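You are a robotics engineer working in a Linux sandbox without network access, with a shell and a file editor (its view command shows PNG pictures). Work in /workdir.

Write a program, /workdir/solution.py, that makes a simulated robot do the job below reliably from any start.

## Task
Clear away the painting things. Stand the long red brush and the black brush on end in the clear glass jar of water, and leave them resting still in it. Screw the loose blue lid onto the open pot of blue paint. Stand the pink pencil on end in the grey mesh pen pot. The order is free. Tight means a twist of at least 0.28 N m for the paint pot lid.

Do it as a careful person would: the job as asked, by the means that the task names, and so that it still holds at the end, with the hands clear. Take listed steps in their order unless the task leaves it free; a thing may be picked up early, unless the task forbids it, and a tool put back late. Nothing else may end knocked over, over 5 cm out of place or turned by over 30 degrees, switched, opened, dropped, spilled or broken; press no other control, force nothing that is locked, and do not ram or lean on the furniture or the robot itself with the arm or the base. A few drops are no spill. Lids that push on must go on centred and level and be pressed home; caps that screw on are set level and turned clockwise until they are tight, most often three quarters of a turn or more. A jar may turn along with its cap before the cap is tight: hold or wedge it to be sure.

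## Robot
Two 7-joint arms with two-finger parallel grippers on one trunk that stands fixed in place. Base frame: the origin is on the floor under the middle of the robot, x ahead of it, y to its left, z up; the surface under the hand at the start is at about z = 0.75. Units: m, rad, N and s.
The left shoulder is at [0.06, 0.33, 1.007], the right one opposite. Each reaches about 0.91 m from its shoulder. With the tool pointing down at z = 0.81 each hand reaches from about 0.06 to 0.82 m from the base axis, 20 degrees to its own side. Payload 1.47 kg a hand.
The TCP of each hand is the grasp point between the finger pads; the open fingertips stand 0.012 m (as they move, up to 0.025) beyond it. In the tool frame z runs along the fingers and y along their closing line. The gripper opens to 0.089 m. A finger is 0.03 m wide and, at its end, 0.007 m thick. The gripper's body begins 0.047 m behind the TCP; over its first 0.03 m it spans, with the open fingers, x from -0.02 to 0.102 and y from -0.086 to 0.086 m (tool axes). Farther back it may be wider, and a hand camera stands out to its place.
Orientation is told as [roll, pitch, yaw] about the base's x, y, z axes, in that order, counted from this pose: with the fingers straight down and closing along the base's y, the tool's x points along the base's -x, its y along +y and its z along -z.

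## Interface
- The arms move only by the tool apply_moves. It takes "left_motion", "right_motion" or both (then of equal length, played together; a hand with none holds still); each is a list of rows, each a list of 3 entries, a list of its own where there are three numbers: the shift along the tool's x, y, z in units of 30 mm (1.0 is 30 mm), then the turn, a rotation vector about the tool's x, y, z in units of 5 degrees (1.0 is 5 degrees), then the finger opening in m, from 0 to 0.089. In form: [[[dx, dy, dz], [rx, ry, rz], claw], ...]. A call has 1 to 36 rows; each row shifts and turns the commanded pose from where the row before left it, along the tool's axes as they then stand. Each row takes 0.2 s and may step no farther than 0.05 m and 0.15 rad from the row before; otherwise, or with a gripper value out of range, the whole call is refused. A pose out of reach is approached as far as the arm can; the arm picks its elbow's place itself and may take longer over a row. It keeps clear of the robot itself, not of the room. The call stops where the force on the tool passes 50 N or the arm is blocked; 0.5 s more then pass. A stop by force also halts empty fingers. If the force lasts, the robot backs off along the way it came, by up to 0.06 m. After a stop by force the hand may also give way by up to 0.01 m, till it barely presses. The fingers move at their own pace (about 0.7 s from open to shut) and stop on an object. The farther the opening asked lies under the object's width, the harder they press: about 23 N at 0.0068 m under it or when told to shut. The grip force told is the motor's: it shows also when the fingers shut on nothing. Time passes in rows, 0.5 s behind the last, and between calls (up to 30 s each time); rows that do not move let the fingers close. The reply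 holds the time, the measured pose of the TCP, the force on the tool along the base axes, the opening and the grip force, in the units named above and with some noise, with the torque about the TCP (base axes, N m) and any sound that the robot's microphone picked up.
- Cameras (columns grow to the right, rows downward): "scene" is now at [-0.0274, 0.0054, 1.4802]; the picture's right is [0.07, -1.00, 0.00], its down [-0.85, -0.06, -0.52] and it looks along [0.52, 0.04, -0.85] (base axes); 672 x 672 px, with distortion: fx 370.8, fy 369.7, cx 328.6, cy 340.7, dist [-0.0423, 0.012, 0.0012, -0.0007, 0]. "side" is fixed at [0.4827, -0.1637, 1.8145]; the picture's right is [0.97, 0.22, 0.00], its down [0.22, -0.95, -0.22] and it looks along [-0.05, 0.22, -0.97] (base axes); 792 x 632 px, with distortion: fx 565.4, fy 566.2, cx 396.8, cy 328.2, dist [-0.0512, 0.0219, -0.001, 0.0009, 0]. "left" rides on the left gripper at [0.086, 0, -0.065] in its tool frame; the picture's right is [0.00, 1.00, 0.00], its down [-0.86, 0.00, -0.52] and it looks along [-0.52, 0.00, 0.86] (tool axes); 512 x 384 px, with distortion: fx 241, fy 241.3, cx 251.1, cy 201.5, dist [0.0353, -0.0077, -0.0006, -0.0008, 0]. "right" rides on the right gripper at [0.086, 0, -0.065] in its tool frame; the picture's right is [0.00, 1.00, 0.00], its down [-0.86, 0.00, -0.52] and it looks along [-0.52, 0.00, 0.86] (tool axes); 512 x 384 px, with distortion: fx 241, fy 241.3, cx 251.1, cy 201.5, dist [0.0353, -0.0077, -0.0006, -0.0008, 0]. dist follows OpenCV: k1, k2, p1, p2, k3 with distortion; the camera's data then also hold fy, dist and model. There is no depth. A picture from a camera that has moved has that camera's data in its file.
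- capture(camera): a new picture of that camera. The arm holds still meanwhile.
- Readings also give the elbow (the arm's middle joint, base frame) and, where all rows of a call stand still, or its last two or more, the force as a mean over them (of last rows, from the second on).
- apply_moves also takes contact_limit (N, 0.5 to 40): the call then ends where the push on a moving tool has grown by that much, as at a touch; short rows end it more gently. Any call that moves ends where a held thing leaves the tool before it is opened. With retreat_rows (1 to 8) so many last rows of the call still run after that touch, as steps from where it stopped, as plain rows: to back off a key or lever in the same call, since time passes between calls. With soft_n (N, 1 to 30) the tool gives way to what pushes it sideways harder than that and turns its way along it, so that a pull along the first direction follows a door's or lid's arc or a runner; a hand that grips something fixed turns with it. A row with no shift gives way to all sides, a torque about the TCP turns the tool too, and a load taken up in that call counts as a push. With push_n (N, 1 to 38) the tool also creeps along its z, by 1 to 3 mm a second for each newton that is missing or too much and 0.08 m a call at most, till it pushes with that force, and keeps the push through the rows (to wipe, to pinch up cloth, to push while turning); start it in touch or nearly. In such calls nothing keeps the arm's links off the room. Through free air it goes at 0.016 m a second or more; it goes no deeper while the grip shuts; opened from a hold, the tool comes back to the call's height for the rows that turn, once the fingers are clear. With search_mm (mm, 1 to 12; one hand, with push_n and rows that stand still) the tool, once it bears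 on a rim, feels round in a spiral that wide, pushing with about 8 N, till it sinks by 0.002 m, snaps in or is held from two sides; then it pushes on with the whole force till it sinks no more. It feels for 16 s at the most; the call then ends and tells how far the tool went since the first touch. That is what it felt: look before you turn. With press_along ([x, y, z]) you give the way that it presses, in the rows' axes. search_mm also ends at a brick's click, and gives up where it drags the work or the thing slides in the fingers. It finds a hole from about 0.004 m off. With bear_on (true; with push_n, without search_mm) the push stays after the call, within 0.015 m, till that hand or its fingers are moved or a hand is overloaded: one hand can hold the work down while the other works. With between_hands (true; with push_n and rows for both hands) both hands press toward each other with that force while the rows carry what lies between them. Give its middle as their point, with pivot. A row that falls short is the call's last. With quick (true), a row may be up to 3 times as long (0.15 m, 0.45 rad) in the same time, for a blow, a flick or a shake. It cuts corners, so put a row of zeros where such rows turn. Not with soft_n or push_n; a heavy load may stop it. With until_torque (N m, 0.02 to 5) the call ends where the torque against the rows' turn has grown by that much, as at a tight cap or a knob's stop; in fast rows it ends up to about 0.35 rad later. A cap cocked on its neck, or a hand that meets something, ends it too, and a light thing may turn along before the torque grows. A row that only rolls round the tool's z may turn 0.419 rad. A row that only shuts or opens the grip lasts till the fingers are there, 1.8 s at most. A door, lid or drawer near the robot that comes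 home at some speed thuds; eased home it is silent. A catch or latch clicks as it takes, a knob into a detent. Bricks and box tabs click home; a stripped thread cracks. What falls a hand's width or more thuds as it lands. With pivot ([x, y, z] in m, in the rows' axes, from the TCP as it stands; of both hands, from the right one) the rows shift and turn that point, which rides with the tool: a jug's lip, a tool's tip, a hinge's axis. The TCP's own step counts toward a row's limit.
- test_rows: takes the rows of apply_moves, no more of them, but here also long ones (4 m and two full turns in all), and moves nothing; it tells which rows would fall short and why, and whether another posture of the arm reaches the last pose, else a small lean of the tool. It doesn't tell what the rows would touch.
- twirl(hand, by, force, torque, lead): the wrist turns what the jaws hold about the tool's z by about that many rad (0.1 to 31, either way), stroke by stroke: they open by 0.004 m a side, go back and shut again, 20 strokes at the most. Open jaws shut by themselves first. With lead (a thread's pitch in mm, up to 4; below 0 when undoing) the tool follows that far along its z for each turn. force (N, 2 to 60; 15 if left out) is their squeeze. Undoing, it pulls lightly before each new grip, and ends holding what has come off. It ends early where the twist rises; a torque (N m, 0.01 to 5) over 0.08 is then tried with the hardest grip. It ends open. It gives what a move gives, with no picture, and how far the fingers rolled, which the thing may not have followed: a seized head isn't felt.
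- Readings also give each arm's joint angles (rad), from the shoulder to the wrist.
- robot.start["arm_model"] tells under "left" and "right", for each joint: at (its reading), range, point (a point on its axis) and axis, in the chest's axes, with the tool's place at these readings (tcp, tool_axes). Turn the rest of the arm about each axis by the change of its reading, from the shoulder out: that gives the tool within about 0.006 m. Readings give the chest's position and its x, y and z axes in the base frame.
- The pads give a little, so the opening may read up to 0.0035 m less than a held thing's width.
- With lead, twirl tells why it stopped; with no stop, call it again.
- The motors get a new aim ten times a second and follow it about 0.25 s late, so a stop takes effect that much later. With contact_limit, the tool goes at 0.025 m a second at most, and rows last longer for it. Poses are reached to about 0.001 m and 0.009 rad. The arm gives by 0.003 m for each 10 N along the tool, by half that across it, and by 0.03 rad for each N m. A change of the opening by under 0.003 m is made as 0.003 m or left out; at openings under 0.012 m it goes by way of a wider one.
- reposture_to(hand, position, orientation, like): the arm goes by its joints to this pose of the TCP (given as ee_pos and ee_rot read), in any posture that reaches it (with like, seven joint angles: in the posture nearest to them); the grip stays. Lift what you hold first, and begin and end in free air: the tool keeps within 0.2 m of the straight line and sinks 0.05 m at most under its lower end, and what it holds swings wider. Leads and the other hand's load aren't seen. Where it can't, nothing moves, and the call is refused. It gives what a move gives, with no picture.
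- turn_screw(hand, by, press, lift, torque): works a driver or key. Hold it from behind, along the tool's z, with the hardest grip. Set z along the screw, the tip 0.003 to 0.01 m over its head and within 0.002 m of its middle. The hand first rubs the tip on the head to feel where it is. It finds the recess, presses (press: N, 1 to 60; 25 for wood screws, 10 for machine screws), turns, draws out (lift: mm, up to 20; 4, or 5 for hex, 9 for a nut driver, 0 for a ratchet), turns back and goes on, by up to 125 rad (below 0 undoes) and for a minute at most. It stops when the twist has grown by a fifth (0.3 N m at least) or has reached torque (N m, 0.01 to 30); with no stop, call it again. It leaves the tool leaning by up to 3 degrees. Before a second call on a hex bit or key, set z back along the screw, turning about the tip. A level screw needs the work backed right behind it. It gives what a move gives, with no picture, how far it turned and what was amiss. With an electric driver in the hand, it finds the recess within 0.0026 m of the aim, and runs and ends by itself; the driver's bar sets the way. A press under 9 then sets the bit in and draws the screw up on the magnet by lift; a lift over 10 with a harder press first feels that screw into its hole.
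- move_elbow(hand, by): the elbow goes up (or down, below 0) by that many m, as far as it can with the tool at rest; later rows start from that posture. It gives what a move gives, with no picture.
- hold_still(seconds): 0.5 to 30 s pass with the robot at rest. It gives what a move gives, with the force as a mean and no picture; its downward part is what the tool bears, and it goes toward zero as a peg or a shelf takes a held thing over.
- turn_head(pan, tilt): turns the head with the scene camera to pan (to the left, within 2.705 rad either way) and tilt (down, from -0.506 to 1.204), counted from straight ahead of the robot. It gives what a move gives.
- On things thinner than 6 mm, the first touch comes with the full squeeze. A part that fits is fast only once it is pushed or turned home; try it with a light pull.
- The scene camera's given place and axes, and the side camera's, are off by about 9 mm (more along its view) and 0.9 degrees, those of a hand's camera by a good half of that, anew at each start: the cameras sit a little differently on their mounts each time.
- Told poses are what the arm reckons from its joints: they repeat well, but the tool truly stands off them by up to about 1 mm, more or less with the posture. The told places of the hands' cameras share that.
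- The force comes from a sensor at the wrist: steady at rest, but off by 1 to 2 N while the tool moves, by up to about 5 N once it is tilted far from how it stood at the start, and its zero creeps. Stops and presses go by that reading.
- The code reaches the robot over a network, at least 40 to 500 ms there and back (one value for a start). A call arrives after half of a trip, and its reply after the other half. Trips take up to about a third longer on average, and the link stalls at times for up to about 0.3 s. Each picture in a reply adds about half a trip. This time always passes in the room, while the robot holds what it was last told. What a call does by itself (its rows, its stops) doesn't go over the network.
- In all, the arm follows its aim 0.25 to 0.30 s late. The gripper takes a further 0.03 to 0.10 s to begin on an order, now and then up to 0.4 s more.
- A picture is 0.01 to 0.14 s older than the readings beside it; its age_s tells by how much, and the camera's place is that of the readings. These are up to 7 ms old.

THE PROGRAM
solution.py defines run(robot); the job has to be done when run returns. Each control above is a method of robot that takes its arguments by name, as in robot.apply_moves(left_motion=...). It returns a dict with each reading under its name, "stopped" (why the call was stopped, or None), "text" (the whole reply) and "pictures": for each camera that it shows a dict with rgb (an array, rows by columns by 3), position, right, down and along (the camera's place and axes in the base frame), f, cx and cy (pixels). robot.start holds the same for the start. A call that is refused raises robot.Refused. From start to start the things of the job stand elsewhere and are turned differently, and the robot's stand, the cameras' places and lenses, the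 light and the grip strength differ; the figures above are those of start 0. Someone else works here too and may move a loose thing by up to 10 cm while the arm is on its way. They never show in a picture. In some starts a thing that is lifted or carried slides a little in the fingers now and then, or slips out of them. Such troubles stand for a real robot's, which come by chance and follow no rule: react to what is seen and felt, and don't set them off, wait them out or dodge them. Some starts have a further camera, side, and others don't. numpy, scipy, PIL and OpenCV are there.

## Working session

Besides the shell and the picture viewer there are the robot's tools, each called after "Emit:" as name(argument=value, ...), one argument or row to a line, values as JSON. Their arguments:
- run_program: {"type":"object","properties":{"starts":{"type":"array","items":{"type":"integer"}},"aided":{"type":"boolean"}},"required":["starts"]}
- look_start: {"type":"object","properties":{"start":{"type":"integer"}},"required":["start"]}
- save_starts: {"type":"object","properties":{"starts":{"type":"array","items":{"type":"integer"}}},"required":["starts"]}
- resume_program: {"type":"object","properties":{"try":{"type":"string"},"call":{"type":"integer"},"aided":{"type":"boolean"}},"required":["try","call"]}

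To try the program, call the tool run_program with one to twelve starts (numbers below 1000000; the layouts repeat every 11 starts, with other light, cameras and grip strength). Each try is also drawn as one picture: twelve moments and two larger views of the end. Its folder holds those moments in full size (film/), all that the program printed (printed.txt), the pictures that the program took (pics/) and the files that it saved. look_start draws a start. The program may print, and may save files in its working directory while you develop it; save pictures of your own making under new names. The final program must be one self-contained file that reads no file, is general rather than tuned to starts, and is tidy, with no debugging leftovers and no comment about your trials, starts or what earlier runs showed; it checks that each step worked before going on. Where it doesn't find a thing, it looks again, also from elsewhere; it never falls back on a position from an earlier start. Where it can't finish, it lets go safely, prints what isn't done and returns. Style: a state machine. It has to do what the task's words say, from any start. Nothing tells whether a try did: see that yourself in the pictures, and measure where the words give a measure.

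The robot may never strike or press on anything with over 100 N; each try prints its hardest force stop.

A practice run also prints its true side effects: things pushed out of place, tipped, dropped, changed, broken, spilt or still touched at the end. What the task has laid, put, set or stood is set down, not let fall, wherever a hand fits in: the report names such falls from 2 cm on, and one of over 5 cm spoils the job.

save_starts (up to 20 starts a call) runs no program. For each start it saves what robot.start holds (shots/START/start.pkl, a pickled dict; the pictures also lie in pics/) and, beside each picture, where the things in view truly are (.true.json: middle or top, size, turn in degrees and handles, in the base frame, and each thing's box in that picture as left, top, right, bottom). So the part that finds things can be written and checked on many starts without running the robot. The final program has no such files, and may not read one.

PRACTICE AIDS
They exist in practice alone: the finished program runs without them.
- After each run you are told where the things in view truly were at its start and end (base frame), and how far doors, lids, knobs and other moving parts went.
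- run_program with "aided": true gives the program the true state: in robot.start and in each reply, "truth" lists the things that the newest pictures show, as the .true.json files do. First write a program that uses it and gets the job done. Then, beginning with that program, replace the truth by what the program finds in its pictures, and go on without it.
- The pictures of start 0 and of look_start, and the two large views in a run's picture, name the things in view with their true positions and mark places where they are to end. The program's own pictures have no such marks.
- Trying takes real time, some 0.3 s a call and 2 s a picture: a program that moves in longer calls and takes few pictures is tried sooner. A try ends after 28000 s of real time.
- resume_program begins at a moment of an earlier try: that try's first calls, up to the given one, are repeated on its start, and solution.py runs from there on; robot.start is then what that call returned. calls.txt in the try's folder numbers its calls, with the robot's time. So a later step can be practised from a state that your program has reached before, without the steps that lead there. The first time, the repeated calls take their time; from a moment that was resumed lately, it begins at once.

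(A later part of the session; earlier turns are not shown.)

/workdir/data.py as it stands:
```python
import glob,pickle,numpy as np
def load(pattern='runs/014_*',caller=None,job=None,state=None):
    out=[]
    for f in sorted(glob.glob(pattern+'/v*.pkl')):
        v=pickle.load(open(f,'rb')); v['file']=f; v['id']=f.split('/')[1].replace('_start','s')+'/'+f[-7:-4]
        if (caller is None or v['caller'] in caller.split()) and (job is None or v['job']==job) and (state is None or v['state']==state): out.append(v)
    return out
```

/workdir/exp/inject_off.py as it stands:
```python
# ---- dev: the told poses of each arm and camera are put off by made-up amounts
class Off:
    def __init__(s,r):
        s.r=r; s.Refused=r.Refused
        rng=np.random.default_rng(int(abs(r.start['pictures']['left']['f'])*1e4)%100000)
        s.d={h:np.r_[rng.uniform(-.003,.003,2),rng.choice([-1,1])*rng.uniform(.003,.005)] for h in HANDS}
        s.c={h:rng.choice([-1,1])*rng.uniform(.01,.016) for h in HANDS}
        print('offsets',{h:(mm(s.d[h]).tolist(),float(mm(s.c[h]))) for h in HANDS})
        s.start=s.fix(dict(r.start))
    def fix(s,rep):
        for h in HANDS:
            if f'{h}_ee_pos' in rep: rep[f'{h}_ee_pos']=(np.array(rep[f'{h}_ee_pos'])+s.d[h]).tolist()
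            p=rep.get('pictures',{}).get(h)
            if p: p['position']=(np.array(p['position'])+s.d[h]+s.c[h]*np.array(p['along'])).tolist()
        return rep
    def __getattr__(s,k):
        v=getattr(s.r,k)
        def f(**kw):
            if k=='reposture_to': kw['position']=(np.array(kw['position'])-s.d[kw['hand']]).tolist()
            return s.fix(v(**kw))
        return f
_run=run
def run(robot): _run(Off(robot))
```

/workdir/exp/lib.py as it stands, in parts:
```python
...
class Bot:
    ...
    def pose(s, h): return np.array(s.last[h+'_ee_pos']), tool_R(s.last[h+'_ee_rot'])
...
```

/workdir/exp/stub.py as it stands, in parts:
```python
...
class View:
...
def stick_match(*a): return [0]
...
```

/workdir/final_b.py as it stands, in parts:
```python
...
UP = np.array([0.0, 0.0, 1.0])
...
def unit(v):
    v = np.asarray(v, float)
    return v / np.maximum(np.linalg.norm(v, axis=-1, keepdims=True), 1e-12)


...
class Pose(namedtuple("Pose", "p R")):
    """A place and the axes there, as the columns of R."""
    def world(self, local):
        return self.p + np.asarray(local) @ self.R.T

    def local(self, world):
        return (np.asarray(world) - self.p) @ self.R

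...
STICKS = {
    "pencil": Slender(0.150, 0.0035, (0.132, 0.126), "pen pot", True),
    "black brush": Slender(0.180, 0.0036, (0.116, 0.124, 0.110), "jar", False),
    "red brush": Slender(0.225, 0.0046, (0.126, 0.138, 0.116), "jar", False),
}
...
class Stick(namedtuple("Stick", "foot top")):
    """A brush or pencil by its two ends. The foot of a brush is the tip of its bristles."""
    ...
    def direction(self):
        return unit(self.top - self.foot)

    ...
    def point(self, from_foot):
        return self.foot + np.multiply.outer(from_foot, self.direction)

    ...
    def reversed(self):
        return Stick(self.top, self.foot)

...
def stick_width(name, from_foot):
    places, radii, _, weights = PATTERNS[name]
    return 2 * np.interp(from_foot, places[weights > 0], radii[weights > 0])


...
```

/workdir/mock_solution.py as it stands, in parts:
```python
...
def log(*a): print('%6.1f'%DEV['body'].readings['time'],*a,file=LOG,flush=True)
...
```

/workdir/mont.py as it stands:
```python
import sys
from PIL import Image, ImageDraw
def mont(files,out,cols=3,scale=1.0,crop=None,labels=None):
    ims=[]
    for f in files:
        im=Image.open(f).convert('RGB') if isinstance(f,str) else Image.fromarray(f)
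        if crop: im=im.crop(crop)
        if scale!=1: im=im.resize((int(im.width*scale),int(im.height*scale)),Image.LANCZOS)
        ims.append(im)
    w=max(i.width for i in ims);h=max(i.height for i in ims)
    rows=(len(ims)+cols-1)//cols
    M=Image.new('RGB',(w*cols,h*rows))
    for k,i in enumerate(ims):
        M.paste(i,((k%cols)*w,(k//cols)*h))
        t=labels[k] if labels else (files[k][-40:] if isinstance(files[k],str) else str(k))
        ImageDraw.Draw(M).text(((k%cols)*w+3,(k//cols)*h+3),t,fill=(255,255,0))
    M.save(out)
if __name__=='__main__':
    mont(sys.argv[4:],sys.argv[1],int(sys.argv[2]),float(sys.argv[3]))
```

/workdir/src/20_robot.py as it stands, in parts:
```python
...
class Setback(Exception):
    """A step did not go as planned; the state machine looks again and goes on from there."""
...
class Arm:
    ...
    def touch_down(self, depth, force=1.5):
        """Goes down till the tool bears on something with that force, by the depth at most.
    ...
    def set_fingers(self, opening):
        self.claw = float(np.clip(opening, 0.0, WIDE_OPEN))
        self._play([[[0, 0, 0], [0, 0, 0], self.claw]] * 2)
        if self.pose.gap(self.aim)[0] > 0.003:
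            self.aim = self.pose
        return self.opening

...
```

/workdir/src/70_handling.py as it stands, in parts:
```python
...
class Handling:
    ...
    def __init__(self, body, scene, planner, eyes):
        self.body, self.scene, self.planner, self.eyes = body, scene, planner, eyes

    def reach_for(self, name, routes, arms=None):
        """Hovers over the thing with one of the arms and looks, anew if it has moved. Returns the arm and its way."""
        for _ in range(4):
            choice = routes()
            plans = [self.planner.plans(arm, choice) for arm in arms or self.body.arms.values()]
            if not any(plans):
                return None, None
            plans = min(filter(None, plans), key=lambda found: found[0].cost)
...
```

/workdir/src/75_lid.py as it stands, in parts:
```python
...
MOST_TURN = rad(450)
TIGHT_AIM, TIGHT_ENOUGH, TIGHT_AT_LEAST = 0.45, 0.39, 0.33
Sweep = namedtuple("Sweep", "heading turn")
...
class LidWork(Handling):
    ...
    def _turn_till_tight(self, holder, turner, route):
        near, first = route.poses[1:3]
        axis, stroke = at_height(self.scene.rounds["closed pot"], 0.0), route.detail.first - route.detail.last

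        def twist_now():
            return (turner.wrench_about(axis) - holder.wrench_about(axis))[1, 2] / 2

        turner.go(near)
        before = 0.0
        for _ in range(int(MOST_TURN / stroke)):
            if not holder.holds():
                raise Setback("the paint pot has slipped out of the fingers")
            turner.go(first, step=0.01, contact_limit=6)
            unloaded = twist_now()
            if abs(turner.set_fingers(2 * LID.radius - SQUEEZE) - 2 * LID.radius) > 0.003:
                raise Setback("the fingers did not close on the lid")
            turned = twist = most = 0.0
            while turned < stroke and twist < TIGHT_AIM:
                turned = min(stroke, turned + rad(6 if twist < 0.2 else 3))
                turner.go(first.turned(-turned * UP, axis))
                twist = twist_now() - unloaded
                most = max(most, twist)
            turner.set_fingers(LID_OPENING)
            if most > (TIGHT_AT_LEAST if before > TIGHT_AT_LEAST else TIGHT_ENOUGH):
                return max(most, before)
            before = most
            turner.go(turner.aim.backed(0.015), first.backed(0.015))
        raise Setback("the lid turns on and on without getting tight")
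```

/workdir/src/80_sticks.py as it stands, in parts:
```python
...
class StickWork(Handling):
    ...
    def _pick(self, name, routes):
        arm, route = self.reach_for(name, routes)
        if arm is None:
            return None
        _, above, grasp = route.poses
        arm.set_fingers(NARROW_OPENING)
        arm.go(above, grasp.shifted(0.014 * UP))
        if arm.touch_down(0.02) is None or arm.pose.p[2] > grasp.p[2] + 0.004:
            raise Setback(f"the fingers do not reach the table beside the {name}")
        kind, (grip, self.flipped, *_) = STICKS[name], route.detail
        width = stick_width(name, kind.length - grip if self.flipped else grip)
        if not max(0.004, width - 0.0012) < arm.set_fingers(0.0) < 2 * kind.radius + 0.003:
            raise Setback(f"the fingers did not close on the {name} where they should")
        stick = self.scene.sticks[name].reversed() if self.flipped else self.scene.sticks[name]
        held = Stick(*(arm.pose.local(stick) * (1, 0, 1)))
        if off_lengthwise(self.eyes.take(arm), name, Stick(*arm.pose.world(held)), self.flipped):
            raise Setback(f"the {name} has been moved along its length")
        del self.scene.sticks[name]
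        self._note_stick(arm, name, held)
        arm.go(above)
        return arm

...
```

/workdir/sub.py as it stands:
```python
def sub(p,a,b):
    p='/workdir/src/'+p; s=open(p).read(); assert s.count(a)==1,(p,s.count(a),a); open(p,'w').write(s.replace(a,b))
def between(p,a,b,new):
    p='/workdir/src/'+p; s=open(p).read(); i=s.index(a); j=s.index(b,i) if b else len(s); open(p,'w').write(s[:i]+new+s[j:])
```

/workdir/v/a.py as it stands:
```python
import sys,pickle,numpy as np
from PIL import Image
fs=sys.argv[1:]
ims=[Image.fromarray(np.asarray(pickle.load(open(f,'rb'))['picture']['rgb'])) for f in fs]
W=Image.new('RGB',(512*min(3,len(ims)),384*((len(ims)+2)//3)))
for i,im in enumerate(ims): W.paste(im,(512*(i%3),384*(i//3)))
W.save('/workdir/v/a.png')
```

```bash
cd /workdir && cat > v/t43.py <<'EOF'
import sys; sys.path.insert(0,'/workdir')
from dev import *
for n in (46,52,58,64,70,76):
    d=pickle.load(open(f'runs/033_start43/v{n:03d}.pkl','rb')); v=View(d['picture'],d['correction'],d['balls']); name='red brush'
    st=Stick(*d['sticks'][name]); a=d['arms'][d['hand']]; P=Pose(a['p'],a['R']); st=Stick(*P.world(P.local(st)*(1,0,1)))
    off=np.arange(-0.12,0.121,0.002); sc=stick_match(v,name,st.point(off),np.tile(st.direction,(len(off),1)))
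    t=d['truth'].get(name)
    print(n,'best',off[sc.argmax()].round(3),sc.max().round(3),'near',sc[np.abs(off)<.011].max().round(3),'true-planned',t and 1e3*((np.array(t['centre'])-st.middle)@P.R),'open',a['opening'],np.degrees(np.arccos(-P.R[2,2])).round(1), d['correction'][:3]*1e3)
EOF
python3 v/t43.py; python3 v/a.py runs/033_start43/v0{45,46,76}.pkl runs/033_start36/v0{30,31,37}.pkl
```

```text
46 best 0.074 0.404 near 0.322 true-planned [ 0.7466 -0.0849 -1.0915] open 0.0079 0.1 [ -2.6016  -1.2362 -10.5992]
52 best 0.074 0.414 near 0.302 true-planned [ 0.4423  0.1657 -1.0909] open 0.0079 0.1 [ -2.6016  -1.2362 -10.5992]
58 best 0.072 0.413 near 0.322 true-planned [-0.0441 -0.6698 -1.09  ] open 0.0079 0.0 [ -2.6016  -1.2362 -10.5992]
64 best 0.07 0.398 near 0.268 true-planned [ 1.2364  0.2044 -1.0902] open 0.0079 0.2 [ -2.6016  -1.2362 -10.5992]
70 best 0.076 0.409 near 0.289 true-planned [ 0.3326 -0.44   -1.0907] open 0.0079 0.1 [ -2.6016  -1.2362 -10.5992]
76 best 0.07 0.402 near 0.346 true-planned [-0.5654  0.2253 -1.0923] open 0.0079 0.2 [ -2.6016  -1.2362 -10.5992]
```

View /workdir/v/a.png

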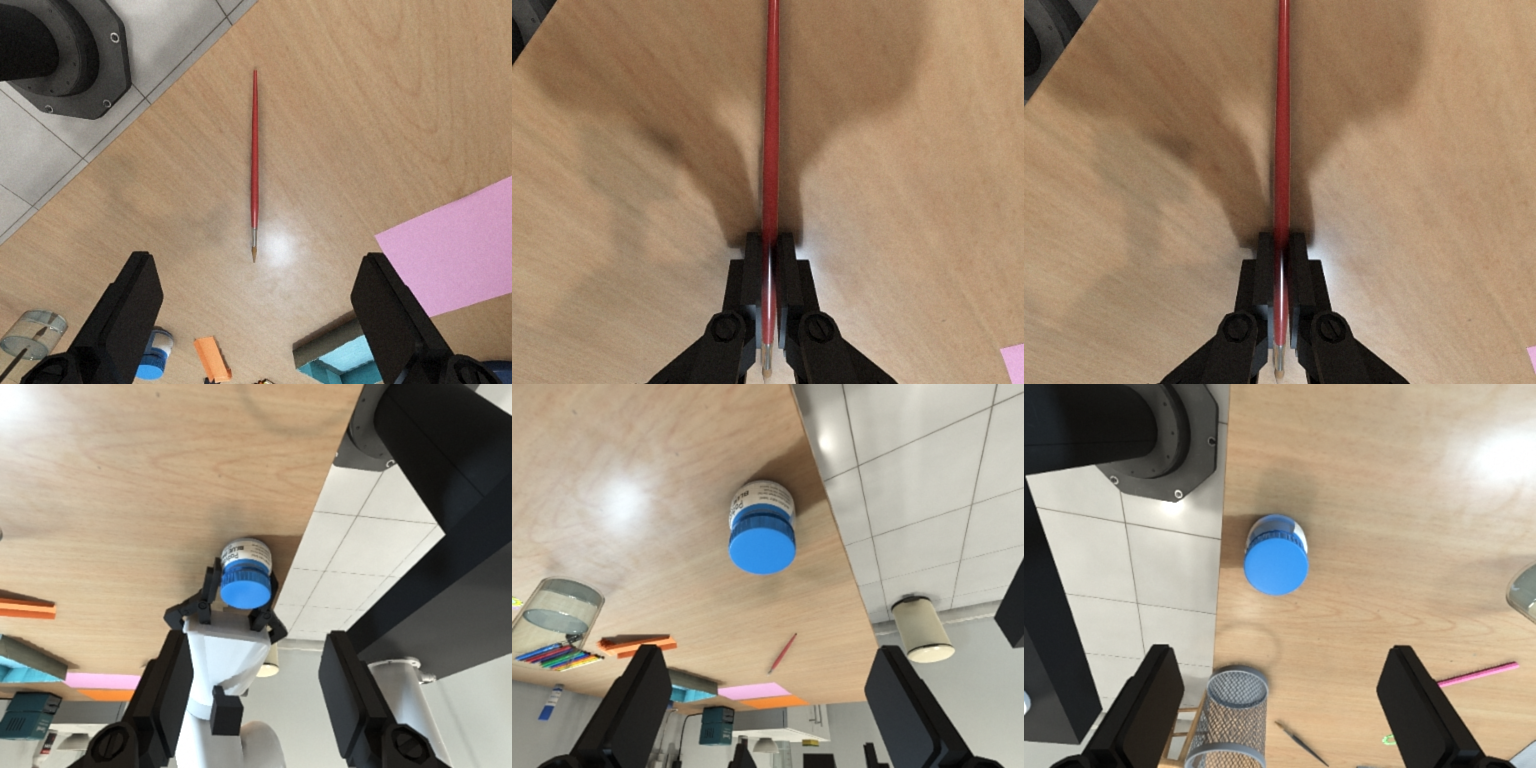

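```bash
cd /workdir && cat v/t_along2.py; python3 - <<'EOF'
import glob,re,numpy as np
n=0
for f in sorted(glob.glob('runs/0[123][0-9]_start*/log.txt')):
    for l in open(f):
        m=re.search(r'twist \d+ turner \[(.*?)\] holder \[(.*?)\]',l)
        if m:
            a,b=(np.array(x.split(),float) for x in m.groups()); n+=1
            if len(a)>3 and len(a)==len(b):
                t=(a-b)/2
                if t[-1]<t.max()-0.02 or (t[-1]-t[-3])<0.035: print(f[5:-8],np.round(t,2))
print(n)
EOF
grep -h "tight at" runs/02[2-9]*/printed.txt runs/03*/printed.txt | awk '{print $9}' | sort | uniq -c | tr '\n' ' '
```

```text
import sys; sys.path.insert(0,'/workdir'); sys.path.insert(0,'/workdir/v')
from t_along import *
rows=[]
for s,e,w,held,true in rec:
    if e['opening']<0.002: continue
    name=e['name']; L=STICKS[name].length
    by=e['by']-true
    guess=Stick(*(np.array(held)+e['by']*held.direction))
    g=STICKS[name].grips[0]
    thin=not max(0.004,stick_width(name,L-g if e['flipped'] else g)-0.0012)<e['opening']
    rows.append((name,round(1e3*by),'T' if thin else '', 'P' if off_lengthwise(w,name,guess,e['flipped']) else ''))
for n in STICKS: print(n,' '.join('%d%s%s'%r[1:] for r in sorted(rows) if r[0]==n))
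# the same pictures with a right guess must raise no alarm
print('false',[(s,e['name'],round(1e3*e['by'])) for s,e,w,held,true in rec if e['opening']>0.002 and off_lengthwise(w,e['name'],held,e['flipped'])])
018_start34 [0.13 0.15 0.14 0.16 0.07 0.03 0.   0.04 0.04 0.08 0.11 0.11]
018_start35 [ 0.02  0.02  0.02  0.04 -0.02 -0.    0.    0.02 -0.01  0.    0.02 -0.  ]
021_start43 [0.05 0.02 0.06 0.2  0.29 0.29 0.02 0.38 0.42 0.28 0.2  0.18]
033_start36 [0.24 0.06 0.29 0.31 0.35 0.39 0.44 0.49 0.49 0.12 0.18 0.1 ]
82
      1 0.39       2 0.40       2 0.41       1 0.43       8 0.45      16 0.46      13 0.47       9 0.48       9 0.49       7 0.50       3 0.51       2 0.52 
```

```bash
cd /workdir && cat v/t_along.py; cat > v/t_along3.py <<'EOF'
import sys; sys.path.insert(0,'/workdir'); sys.path.insert(0,'/workdir/v')
from t_along import *
def margin(view,name,stick,flipped,mode):
    offsets = np.arange(-0.12, 0.121, 0.002)
    side=unit(np.cross(UP,stick.direction))
    S=[]
    for sh,an in ([(0,0)] if mode==0 else itertools.product((-.0015,0,.0015),(0,) if mode==1 else (-.025,0,.025))):
        d=unit(stick.direction+an*side); c=stick.point(STICKS[name].grips[0])+sh*side; st=Stick(c-d*STICKS[name].grips[0],c+d*0.05)
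        S.append(stick_match(view, name, st.point(offsets), np.tile(d, (len(offsets), 1)), flipped))
    scores=np.max(S,axis=0)
    return scores.max()-max(0.02, scores[np.abs(offsets) < 0.011].max())
good=[];bad=[]
for s,e,w,held,true in rec:
    if e['opening']<0.002: continue
    name=e['name']; by=e['by']-true
    good.append((name,w,held,e['flipped']))
    L=STICKS[name].length; g=STICKS[name].grips[0]
    thin=not max(0.004,stick_width(name,L-g if e['flipped'] else g)-0.0012)<e['opening']
    if abs(by)>0.018 and not thin: bad.append((name,w,Stick(*(np.array(held)+e['by']*held.direction)),e['flipped'],by))
for f in sorted(glob.glob('runs/0[23][0-9]_start*/v*.pkl')):
    if f[5:8]<'029': continue
    d=pickle.load(open(f,'rb'))
    if d['caller']!='_pick' or d['correction'] is None or d['state']!='take_stick': continue
    name=d['job']; t=d['truth'].get(name)
    st=Stick(*d['sticks'][name]); a=d['arms'][d['hand']]; P=Pose(a['p'],a['R']); fl=st.direction@P.R[:,0]<0
    if fl: st=st.reversed()
    st=Stick(*P.world(P.local(st)*(1,0,1)))
    if t is None or abs((np.array(t['centre'])-st.middle)@P.R[:,0])>0.009: print('skip',f); continue
    good.append((name,View(d['picture'],d['correction'],d['balls']),st,fl))
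for mode in (0,1,2):
    for n in STICKS:
        G=np.sort([margin(w,name,h,fl,mode) for name,w,h,fl in good if name==n])
        B=sorted((round(1e3*by),round(float(margin(w,name,h,fl,mode)),2)) for name,w,h,fl,by in bad if name==n)
        print(mode,n,len(G),'good top',np.round(G[-7:],2),'bad',B)
EOF
python3 v/t_along3.py
```

```text
import sys; sys.path.insert(0,'/workdir')
from dev import *
rec=[]
for d in sorted(glob.glob('runs/025_*')):
    for e in pickle.load(open(d+'/along.pkl','rb')):
        v=pickle.load(open(d+'/v%03d.pkl'%e['n'],'rb')); v['id']='x/%d'%e['n']
        w=mk(v); a=v['arms'][v['hand']]; P=Pose(a['p'],a['R']); way=Stick(*e['way'])
        held=Stick(*P.world(P.local(way)*(1,0,1)))
        t=v['truth'].get(e['name'])
        true=(np.array(t['centre'])-held.middle)@held.direction if t else np.nan
        rec.append((d[-2:],e,w,held,true))
pickle.dump([(a,e,np.array(h),t) for a,e,w,h,t in rec],open('/tmp/al.pkl','wb'))
if __name__=='__main__':
    ims=[];lab=[]
    for s,e,w,held,true in rec:
        offs=np.arange(-0.14,0.141,0.002)
        sc=stick_match(w,e['name'],held.point(offs),np.tile(held.direction,(len(offs),1)),e['flipped'])
        if e['by']==0: ims.append(w.rgb[:,180:330]); lab.append(s)
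        print(s,e['name'],'by %.0f'%(1e3*e['by']),'fl',e['flipped'],'op %.1f'%(1e3*e['opening']),'true %.0f'%(1e3*true),'best %.0f %.2f'%(1e3*offs[sc.argmax()],sc.max()),'at true %.2f'%sc[np.abs(offs-true).argmin()],'at guess %.2f'%sc[np.abs(offs-e['by'])<0.007].max())
    mont(ims,'v/a.png',11,0.9,labels=lab)
0 pencil 59 good top [0.02 0.02 0.02 0.02 0.04 0.04 0.04] bad [(-99, 0.27), (-97, 0.45), (-94, 0.51), (-87, 0.38), (-87, 0.48), (-66, 0.34), (-65, 0.35), (-59, 0.38), (-58, 0.0), (-53, 0.3), (-43, 0.26), (-41, 0.23), (-26, 0.16), (24, -0.02)]
0 black brush 49 good top [0.   0.   0.   0.01 0.01 0.03 0.06] bad [(-93, 0.2), (-92, 0.26), (-91, 0.25), (-85, 0.21), (-77, 0.14), (-67, 0.14), (-63, 0.16), (-53, 0.23), (-42, 0.23), (-38, 0.26), (-35, 0.11), (-35, 0.2), (-22, 0.09), (-20, 0.05), (-19, 0.05), (21, 0.02), (27, 0.02)]
0 red brush 62 good top [0.06 0.06 0.08 0.09 0.11 0.12 0.13] bad [(-108, 0.26), (-99, 0.17), (-97, 0.24), (-89, 0.34), (-88, 0.26), (-75, 0.28), (-71, 0.27), (-58, 0.25), (-48, 0.22), (-40, 0.08), (-40, 0.2), (-36, 0.14), (-35, 0.17), (-31, 0.1), (-30, 0.09), (-28, 0.09), (-26, 0.05), (-20, 0.04), (26, 0.02), (27, 0.02)]
1 pencil 59 good top [0.03 0.03 0.03 0.04 0.04 0.04 0.05] bad [(-99, 0.48), (-97, 0.45), (-94, 0.49), (-87, 0.31), (-87, 0.48), (-66, 0.21), (-65, 0.25), (-59, 0.38), (-58, 0.38), (-53, 0.11), (-43, 0.26), (-41, 0.07), (-26, 0.15), (24, 0.05)]
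1 black brush 49 good top [0.   0.   0.01 0.01 0.01 0.03 0.06] bad [(-93, 0.2), (-92, 0.25), (-91, 0.25), (-85, 0.18), (-77, 0.14), (-67, 0.14), (-63, 0.16), (-53, 0.23), (-42, 0.28), (-38, 0.18), (-35, 0.11), (-35, 0.2), (-22, 0.09), (-20, 0.05), (-19, 0.04), (21, 0.02), (27, 0.02)]
1 red brush 62 good top [0.02 0.03 0.03 0.03 0.07 0.08 0.09] bad [(-108, 0.26), (-99, 0.17), (-97, 0.24), (-89, 0.33), (-88, 0.22), (-75, 0.28), (-71, 0.27), (-58, 0.25), (-48, 0.14), (-40, 0.08), (-40, 0.2), (-36, 0.14), (-35, 0.17), (-31, 0.1), (-30, 0.09), (-28, 0.09), (-26, 0.05), (-20, 0.04), (26, 0.01), (27, 0.02)]
2 pencil 59 good top [0.03 0.03 0.04 0.04 0.05 0.05 0.05] bad [(-99, 0.43), (-97, 0.4), (-94, 0.45), (-87, 0.31), (-87, 0.39), (-66, 0.21), (-65, 0.3), (-59, 0.36), (-58, 0.32), (-53, 0.23), (-43, 0.26), (-41, 0.07), (-26, 0.15), (24, 0.05)]
2 black brush 49 good top [0.   0.01 0.01 0.02 0.02 0.05 0.05] bad [(-93, 0.12), (-92, 0.21), (-91, 0.24), (-85, 0.17), (-77, 0.14), (-67, 0.14), (-63, 0.16), (-53, 0.22), (-42, 0.26), (-38, 0.18), (-35, 0.11), (-35, 0.2), (-22, 0.03), (-20, 0.05), (-19, 0.04), (21, 0.02), (27, 0.02)]
2 red brush 62 good top [0.01 0.03 0.03 0.03 0.05 0.05 0.08] bad [(-108, 0.2), (-99, 0.2), (-97, 0.19), (-89, 0.33), (-88, 0.22), (-75, 0.28), (-71, 0.27), (-58, 0.25), (-48, 0.14), (-40, 0.08), (-40, 0.15), (-36, 0.14), (-35, 0.17), (-31, 0.1), (-30, 0.09), (-28, 0.09), (-26, 0.05), (-20, 0.04), (26, 0.13), (27, 0.02)]
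```

```bash
cd /workdir && for s in 35 39; do grep -B9 'noplan stand' runs/033_start$s/log.txt | cut -c1-150; echo; done; grep -B12 -A12 "0.42" runs/021_start43/log.txt | grep -A10 -B3 twist | cut -c1-170
```

```text
 309.6 STAND_STICK black brush call 206 cpu 27
 317.4    plan stand right n 70 rank 0 cost 1.46 route 0.87 [0.3491 0.     0.    ]
 321.4    plan look_across left n 51 rank 0 cost 2.10 route 1.76 [0.617  0.0413 0.95  ]
 321.4    view 39 left look_across call 212
 321.4        find_held 0.49 foot-guess [ 7.5  0.  -2.5] err [ 6.6 -2.4  0.2]
 321.4        refresh jar True jar [ 1.2 -3.5]
 322.7    view 40 left _line_up call 215
 322.7        find_held 0.51 foot-guess [5.2 0.  0.5] err [12.5 -3.3  0.4]
 322.7        refresh jar True jar [-0.1  0.3]
 325.6    noplan stand 0 [] []

 263.1        touch sank 14.2 calls 3 F [ 0.1 -1.9  2.3] at [-18.2   4.5]
 264.3    view 29 right _pick call 181
 265.9 STAND_STICK pencil call 182 cpu 19
 265.9    refused reposture_to it found no way there; nothing moved
 274.4    plan stand right n 88 rank 0 cost 2.03 route 1.54 [1.0472 0.     0.    ]
 278.1    plan look_across left n 37 rank 0 cost 2.17 route 1.61 [ 0.5202 -0.3016  0.96  ]
 278.1    view 30 left look_across call 189
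 278.1        find_held 0.53 foot-guess [ 5.3  0.  -5.8] err [ 3.8 -2.9 -6.2]
 278.1        refresh pen pot True pen pot [ 3.  -5.1]
 281.6    noplan stand 0 [] []

 315.9        refresh closed pot True closed pot [ 1.  -2.8]
 323.1    view 43 left tighten call 193
 323.1        refresh closed pot True pen pot [  0.6 -10.6] closed pot [-0.3 -0.4]
 369.0        twist 26 turner [0.02 0.01 0.07 0.18 0.28 0.26 0.01 0.37 0.41 0.28 0.22 0.17] holder [-0.07 -0.03 -0.05 -0.21 -0.29 -0.31 -0.02 -0.38 -0.42 -0.28 -0.19 -0.2
 376.0    view 44 left sits_right call 240
 376.0        fit_lid z 53.7 tilt 0.6 from guess [-0.3  1.6 -0.3] err [ 0.6 -0.8 -0.3] lid-pot true [0. 0.]
 376.0        is_hollow False
 376.0 CHOOSE lid call 240 cpu 45
 376.0 SURVEY lid call 240 cpu 45
 384.1    view 45 left look_down call 243
 388.8    view 46 left look_down call 245
 393.6    view 47 right look_down call 248
 397.3    view 48 right look_down call 250
 397.3    scene jar [0.503 0.025] pen pot [ 0.487 -0.322] closed pot [0.64  0.127] | pencil [ 0.656 -0.125] black brush [ 0.649 -0.321] red brush [0.441 0.434]
```

```bash
cd /workdir && python3 - <<'EOF'
from sub import *
sub('55_stickfinding.py','''    offsets = np.arange(-0.12, 0.121, 0.002)
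    scores = stick_match(view, name, stick.point(offsets), np.tile(stick.direction, (len(offsets), 1)), flipped)
''','''    offsets, aside = np.arange(-0.12, 0.121, 0.002), np.cross(UP, stick.direction)
    feet, directions = stick.point(offsets), np.tile(stick.direction, (len(offsets), 1))
    scores = np.max([stick_match(view, name, feet + by * aside, directions, flipped)
                     for by in (-0.0015, 0.0, 0.0015)], axis=0)
''')
sub('70_handling.py','''        self.body, self.scene, self.planner, self.eyes = body, scene, planner, eyes
''','''        self.body, self.scene, self.planner, self.eyes = body, scene, planner, eyes
        self.doubts = Counter()

    def doubt(self, words):
        """A setback over a sign that can mislead. If fresh looks do not clear it up, the later checks decide."""
        self.doubts[words] += 1
        if self.doubts[words] <= 2:
            raise Setback(words)
''')
between('80_sticks.py','        if arm.touch_down(0.02) is None or','        stick = self.scene.sticks[name].reversed()','''        if arm.touch_down(0.02) is None:
            raise Setback(f"the fingers do not meet the table beside the {name}")
        if arm.pose.p[2] > grasp.p[2] + 0.004:
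            self.doubt(f"the fingers stand on something beside the {name}")
        kind, (grip, self.flipped, *_) = STICKS[name], route.detail
        if not 0.004 < arm.set_fingers(0.0) < 2 * kind.radius + 0.003:
            raise Setback(f"the fingers did not close on the {name}")
        if arm.opening < stick_width(name, kind.length - grip if self.flipped else grip) - 0.0012:
            self.doubt(f"the fingers closed on too thin a part of the {name}")
''')
sub('80_sticks.py','raise Setback(f"the {name} has been moved along its length")','self.doubt(f"the {name} has been moved along its length")')
sub('75_lid.py','TIGHT_AT_LEAST = 0.45, 0.39, 0.33','TIGHT_AT_LEAST = 0.43, 0.39, 0.33')
sub('75_lid.py','while turned < stroke and twist < TIGHT_AIM:','while turned < stroke and most - TWIST_GIVES < twist < TIGHT_AIM:')
sub('75_lid.py','0.43, 0.39, 0.33\n','0.43, 0.39, 0.33\n# A twist that falls back by this much means that a grip gives way.\nTWIST_GIVES = 0.12\n')
EOF
sed -i "s/rng=np.random.default_rng(.*/rng=np.random.default_rng(int(np.asarray(r.start['pictures']['left']['rgb']).sum()))/" exp/inject_off.py; sed -n '/def _pick/,/return arm/p' src/80_sticks.py; ./build.sh trace inject_off
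```

```text
    def _pick(self, name, routes):
        arm, route = self.reach_for(name, routes)
        if arm is None:
            return None
        _, above, grasp = route.poses
        arm.set_fingers(NARROW_OPENING)
        arm.go(above, grasp.shifted(0.014 * UP))
        if arm.touch_down(0.02) is None:
            raise Setback(f"the fingers do not meet the table beside the {name}")
        if arm.pose.p[2] > grasp.p[2] + 0.004:
            self.doubt(f"the fingers stand on something beside the {name}")
        kind, (grip, self.flipped, *_) = STICKS[name], route.detail
        if not 0.004 < arm.set_fingers(0.0) < 2 * kind.radius + 0.003:
            raise Setback(f"the fingers did not close on the {name}")
        if arm.opening < stick_width(name, kind.length - grip if self.flipped else grip) - 0.0012:
            self.doubt(f"the fingers closed on too thin a part of the {name}")
        stick = self.scene.sticks[name].reversed() if self.flipped else self.scene.sticks[name]
        held = Stick(*(arm.pose.local(stick) * (1, 0, 1)))
        if off_lengthwise(self.eyes.take(arm), name, Stick(*arm.pose.world(held)), self.flipped):
            self.doubt(f"the {name} has been moved along its length")
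        del self.scene.sticks[name]
        self._note_stick(arm, name, held)
        arm.go(above)
        return arm
2339 solution.py
```

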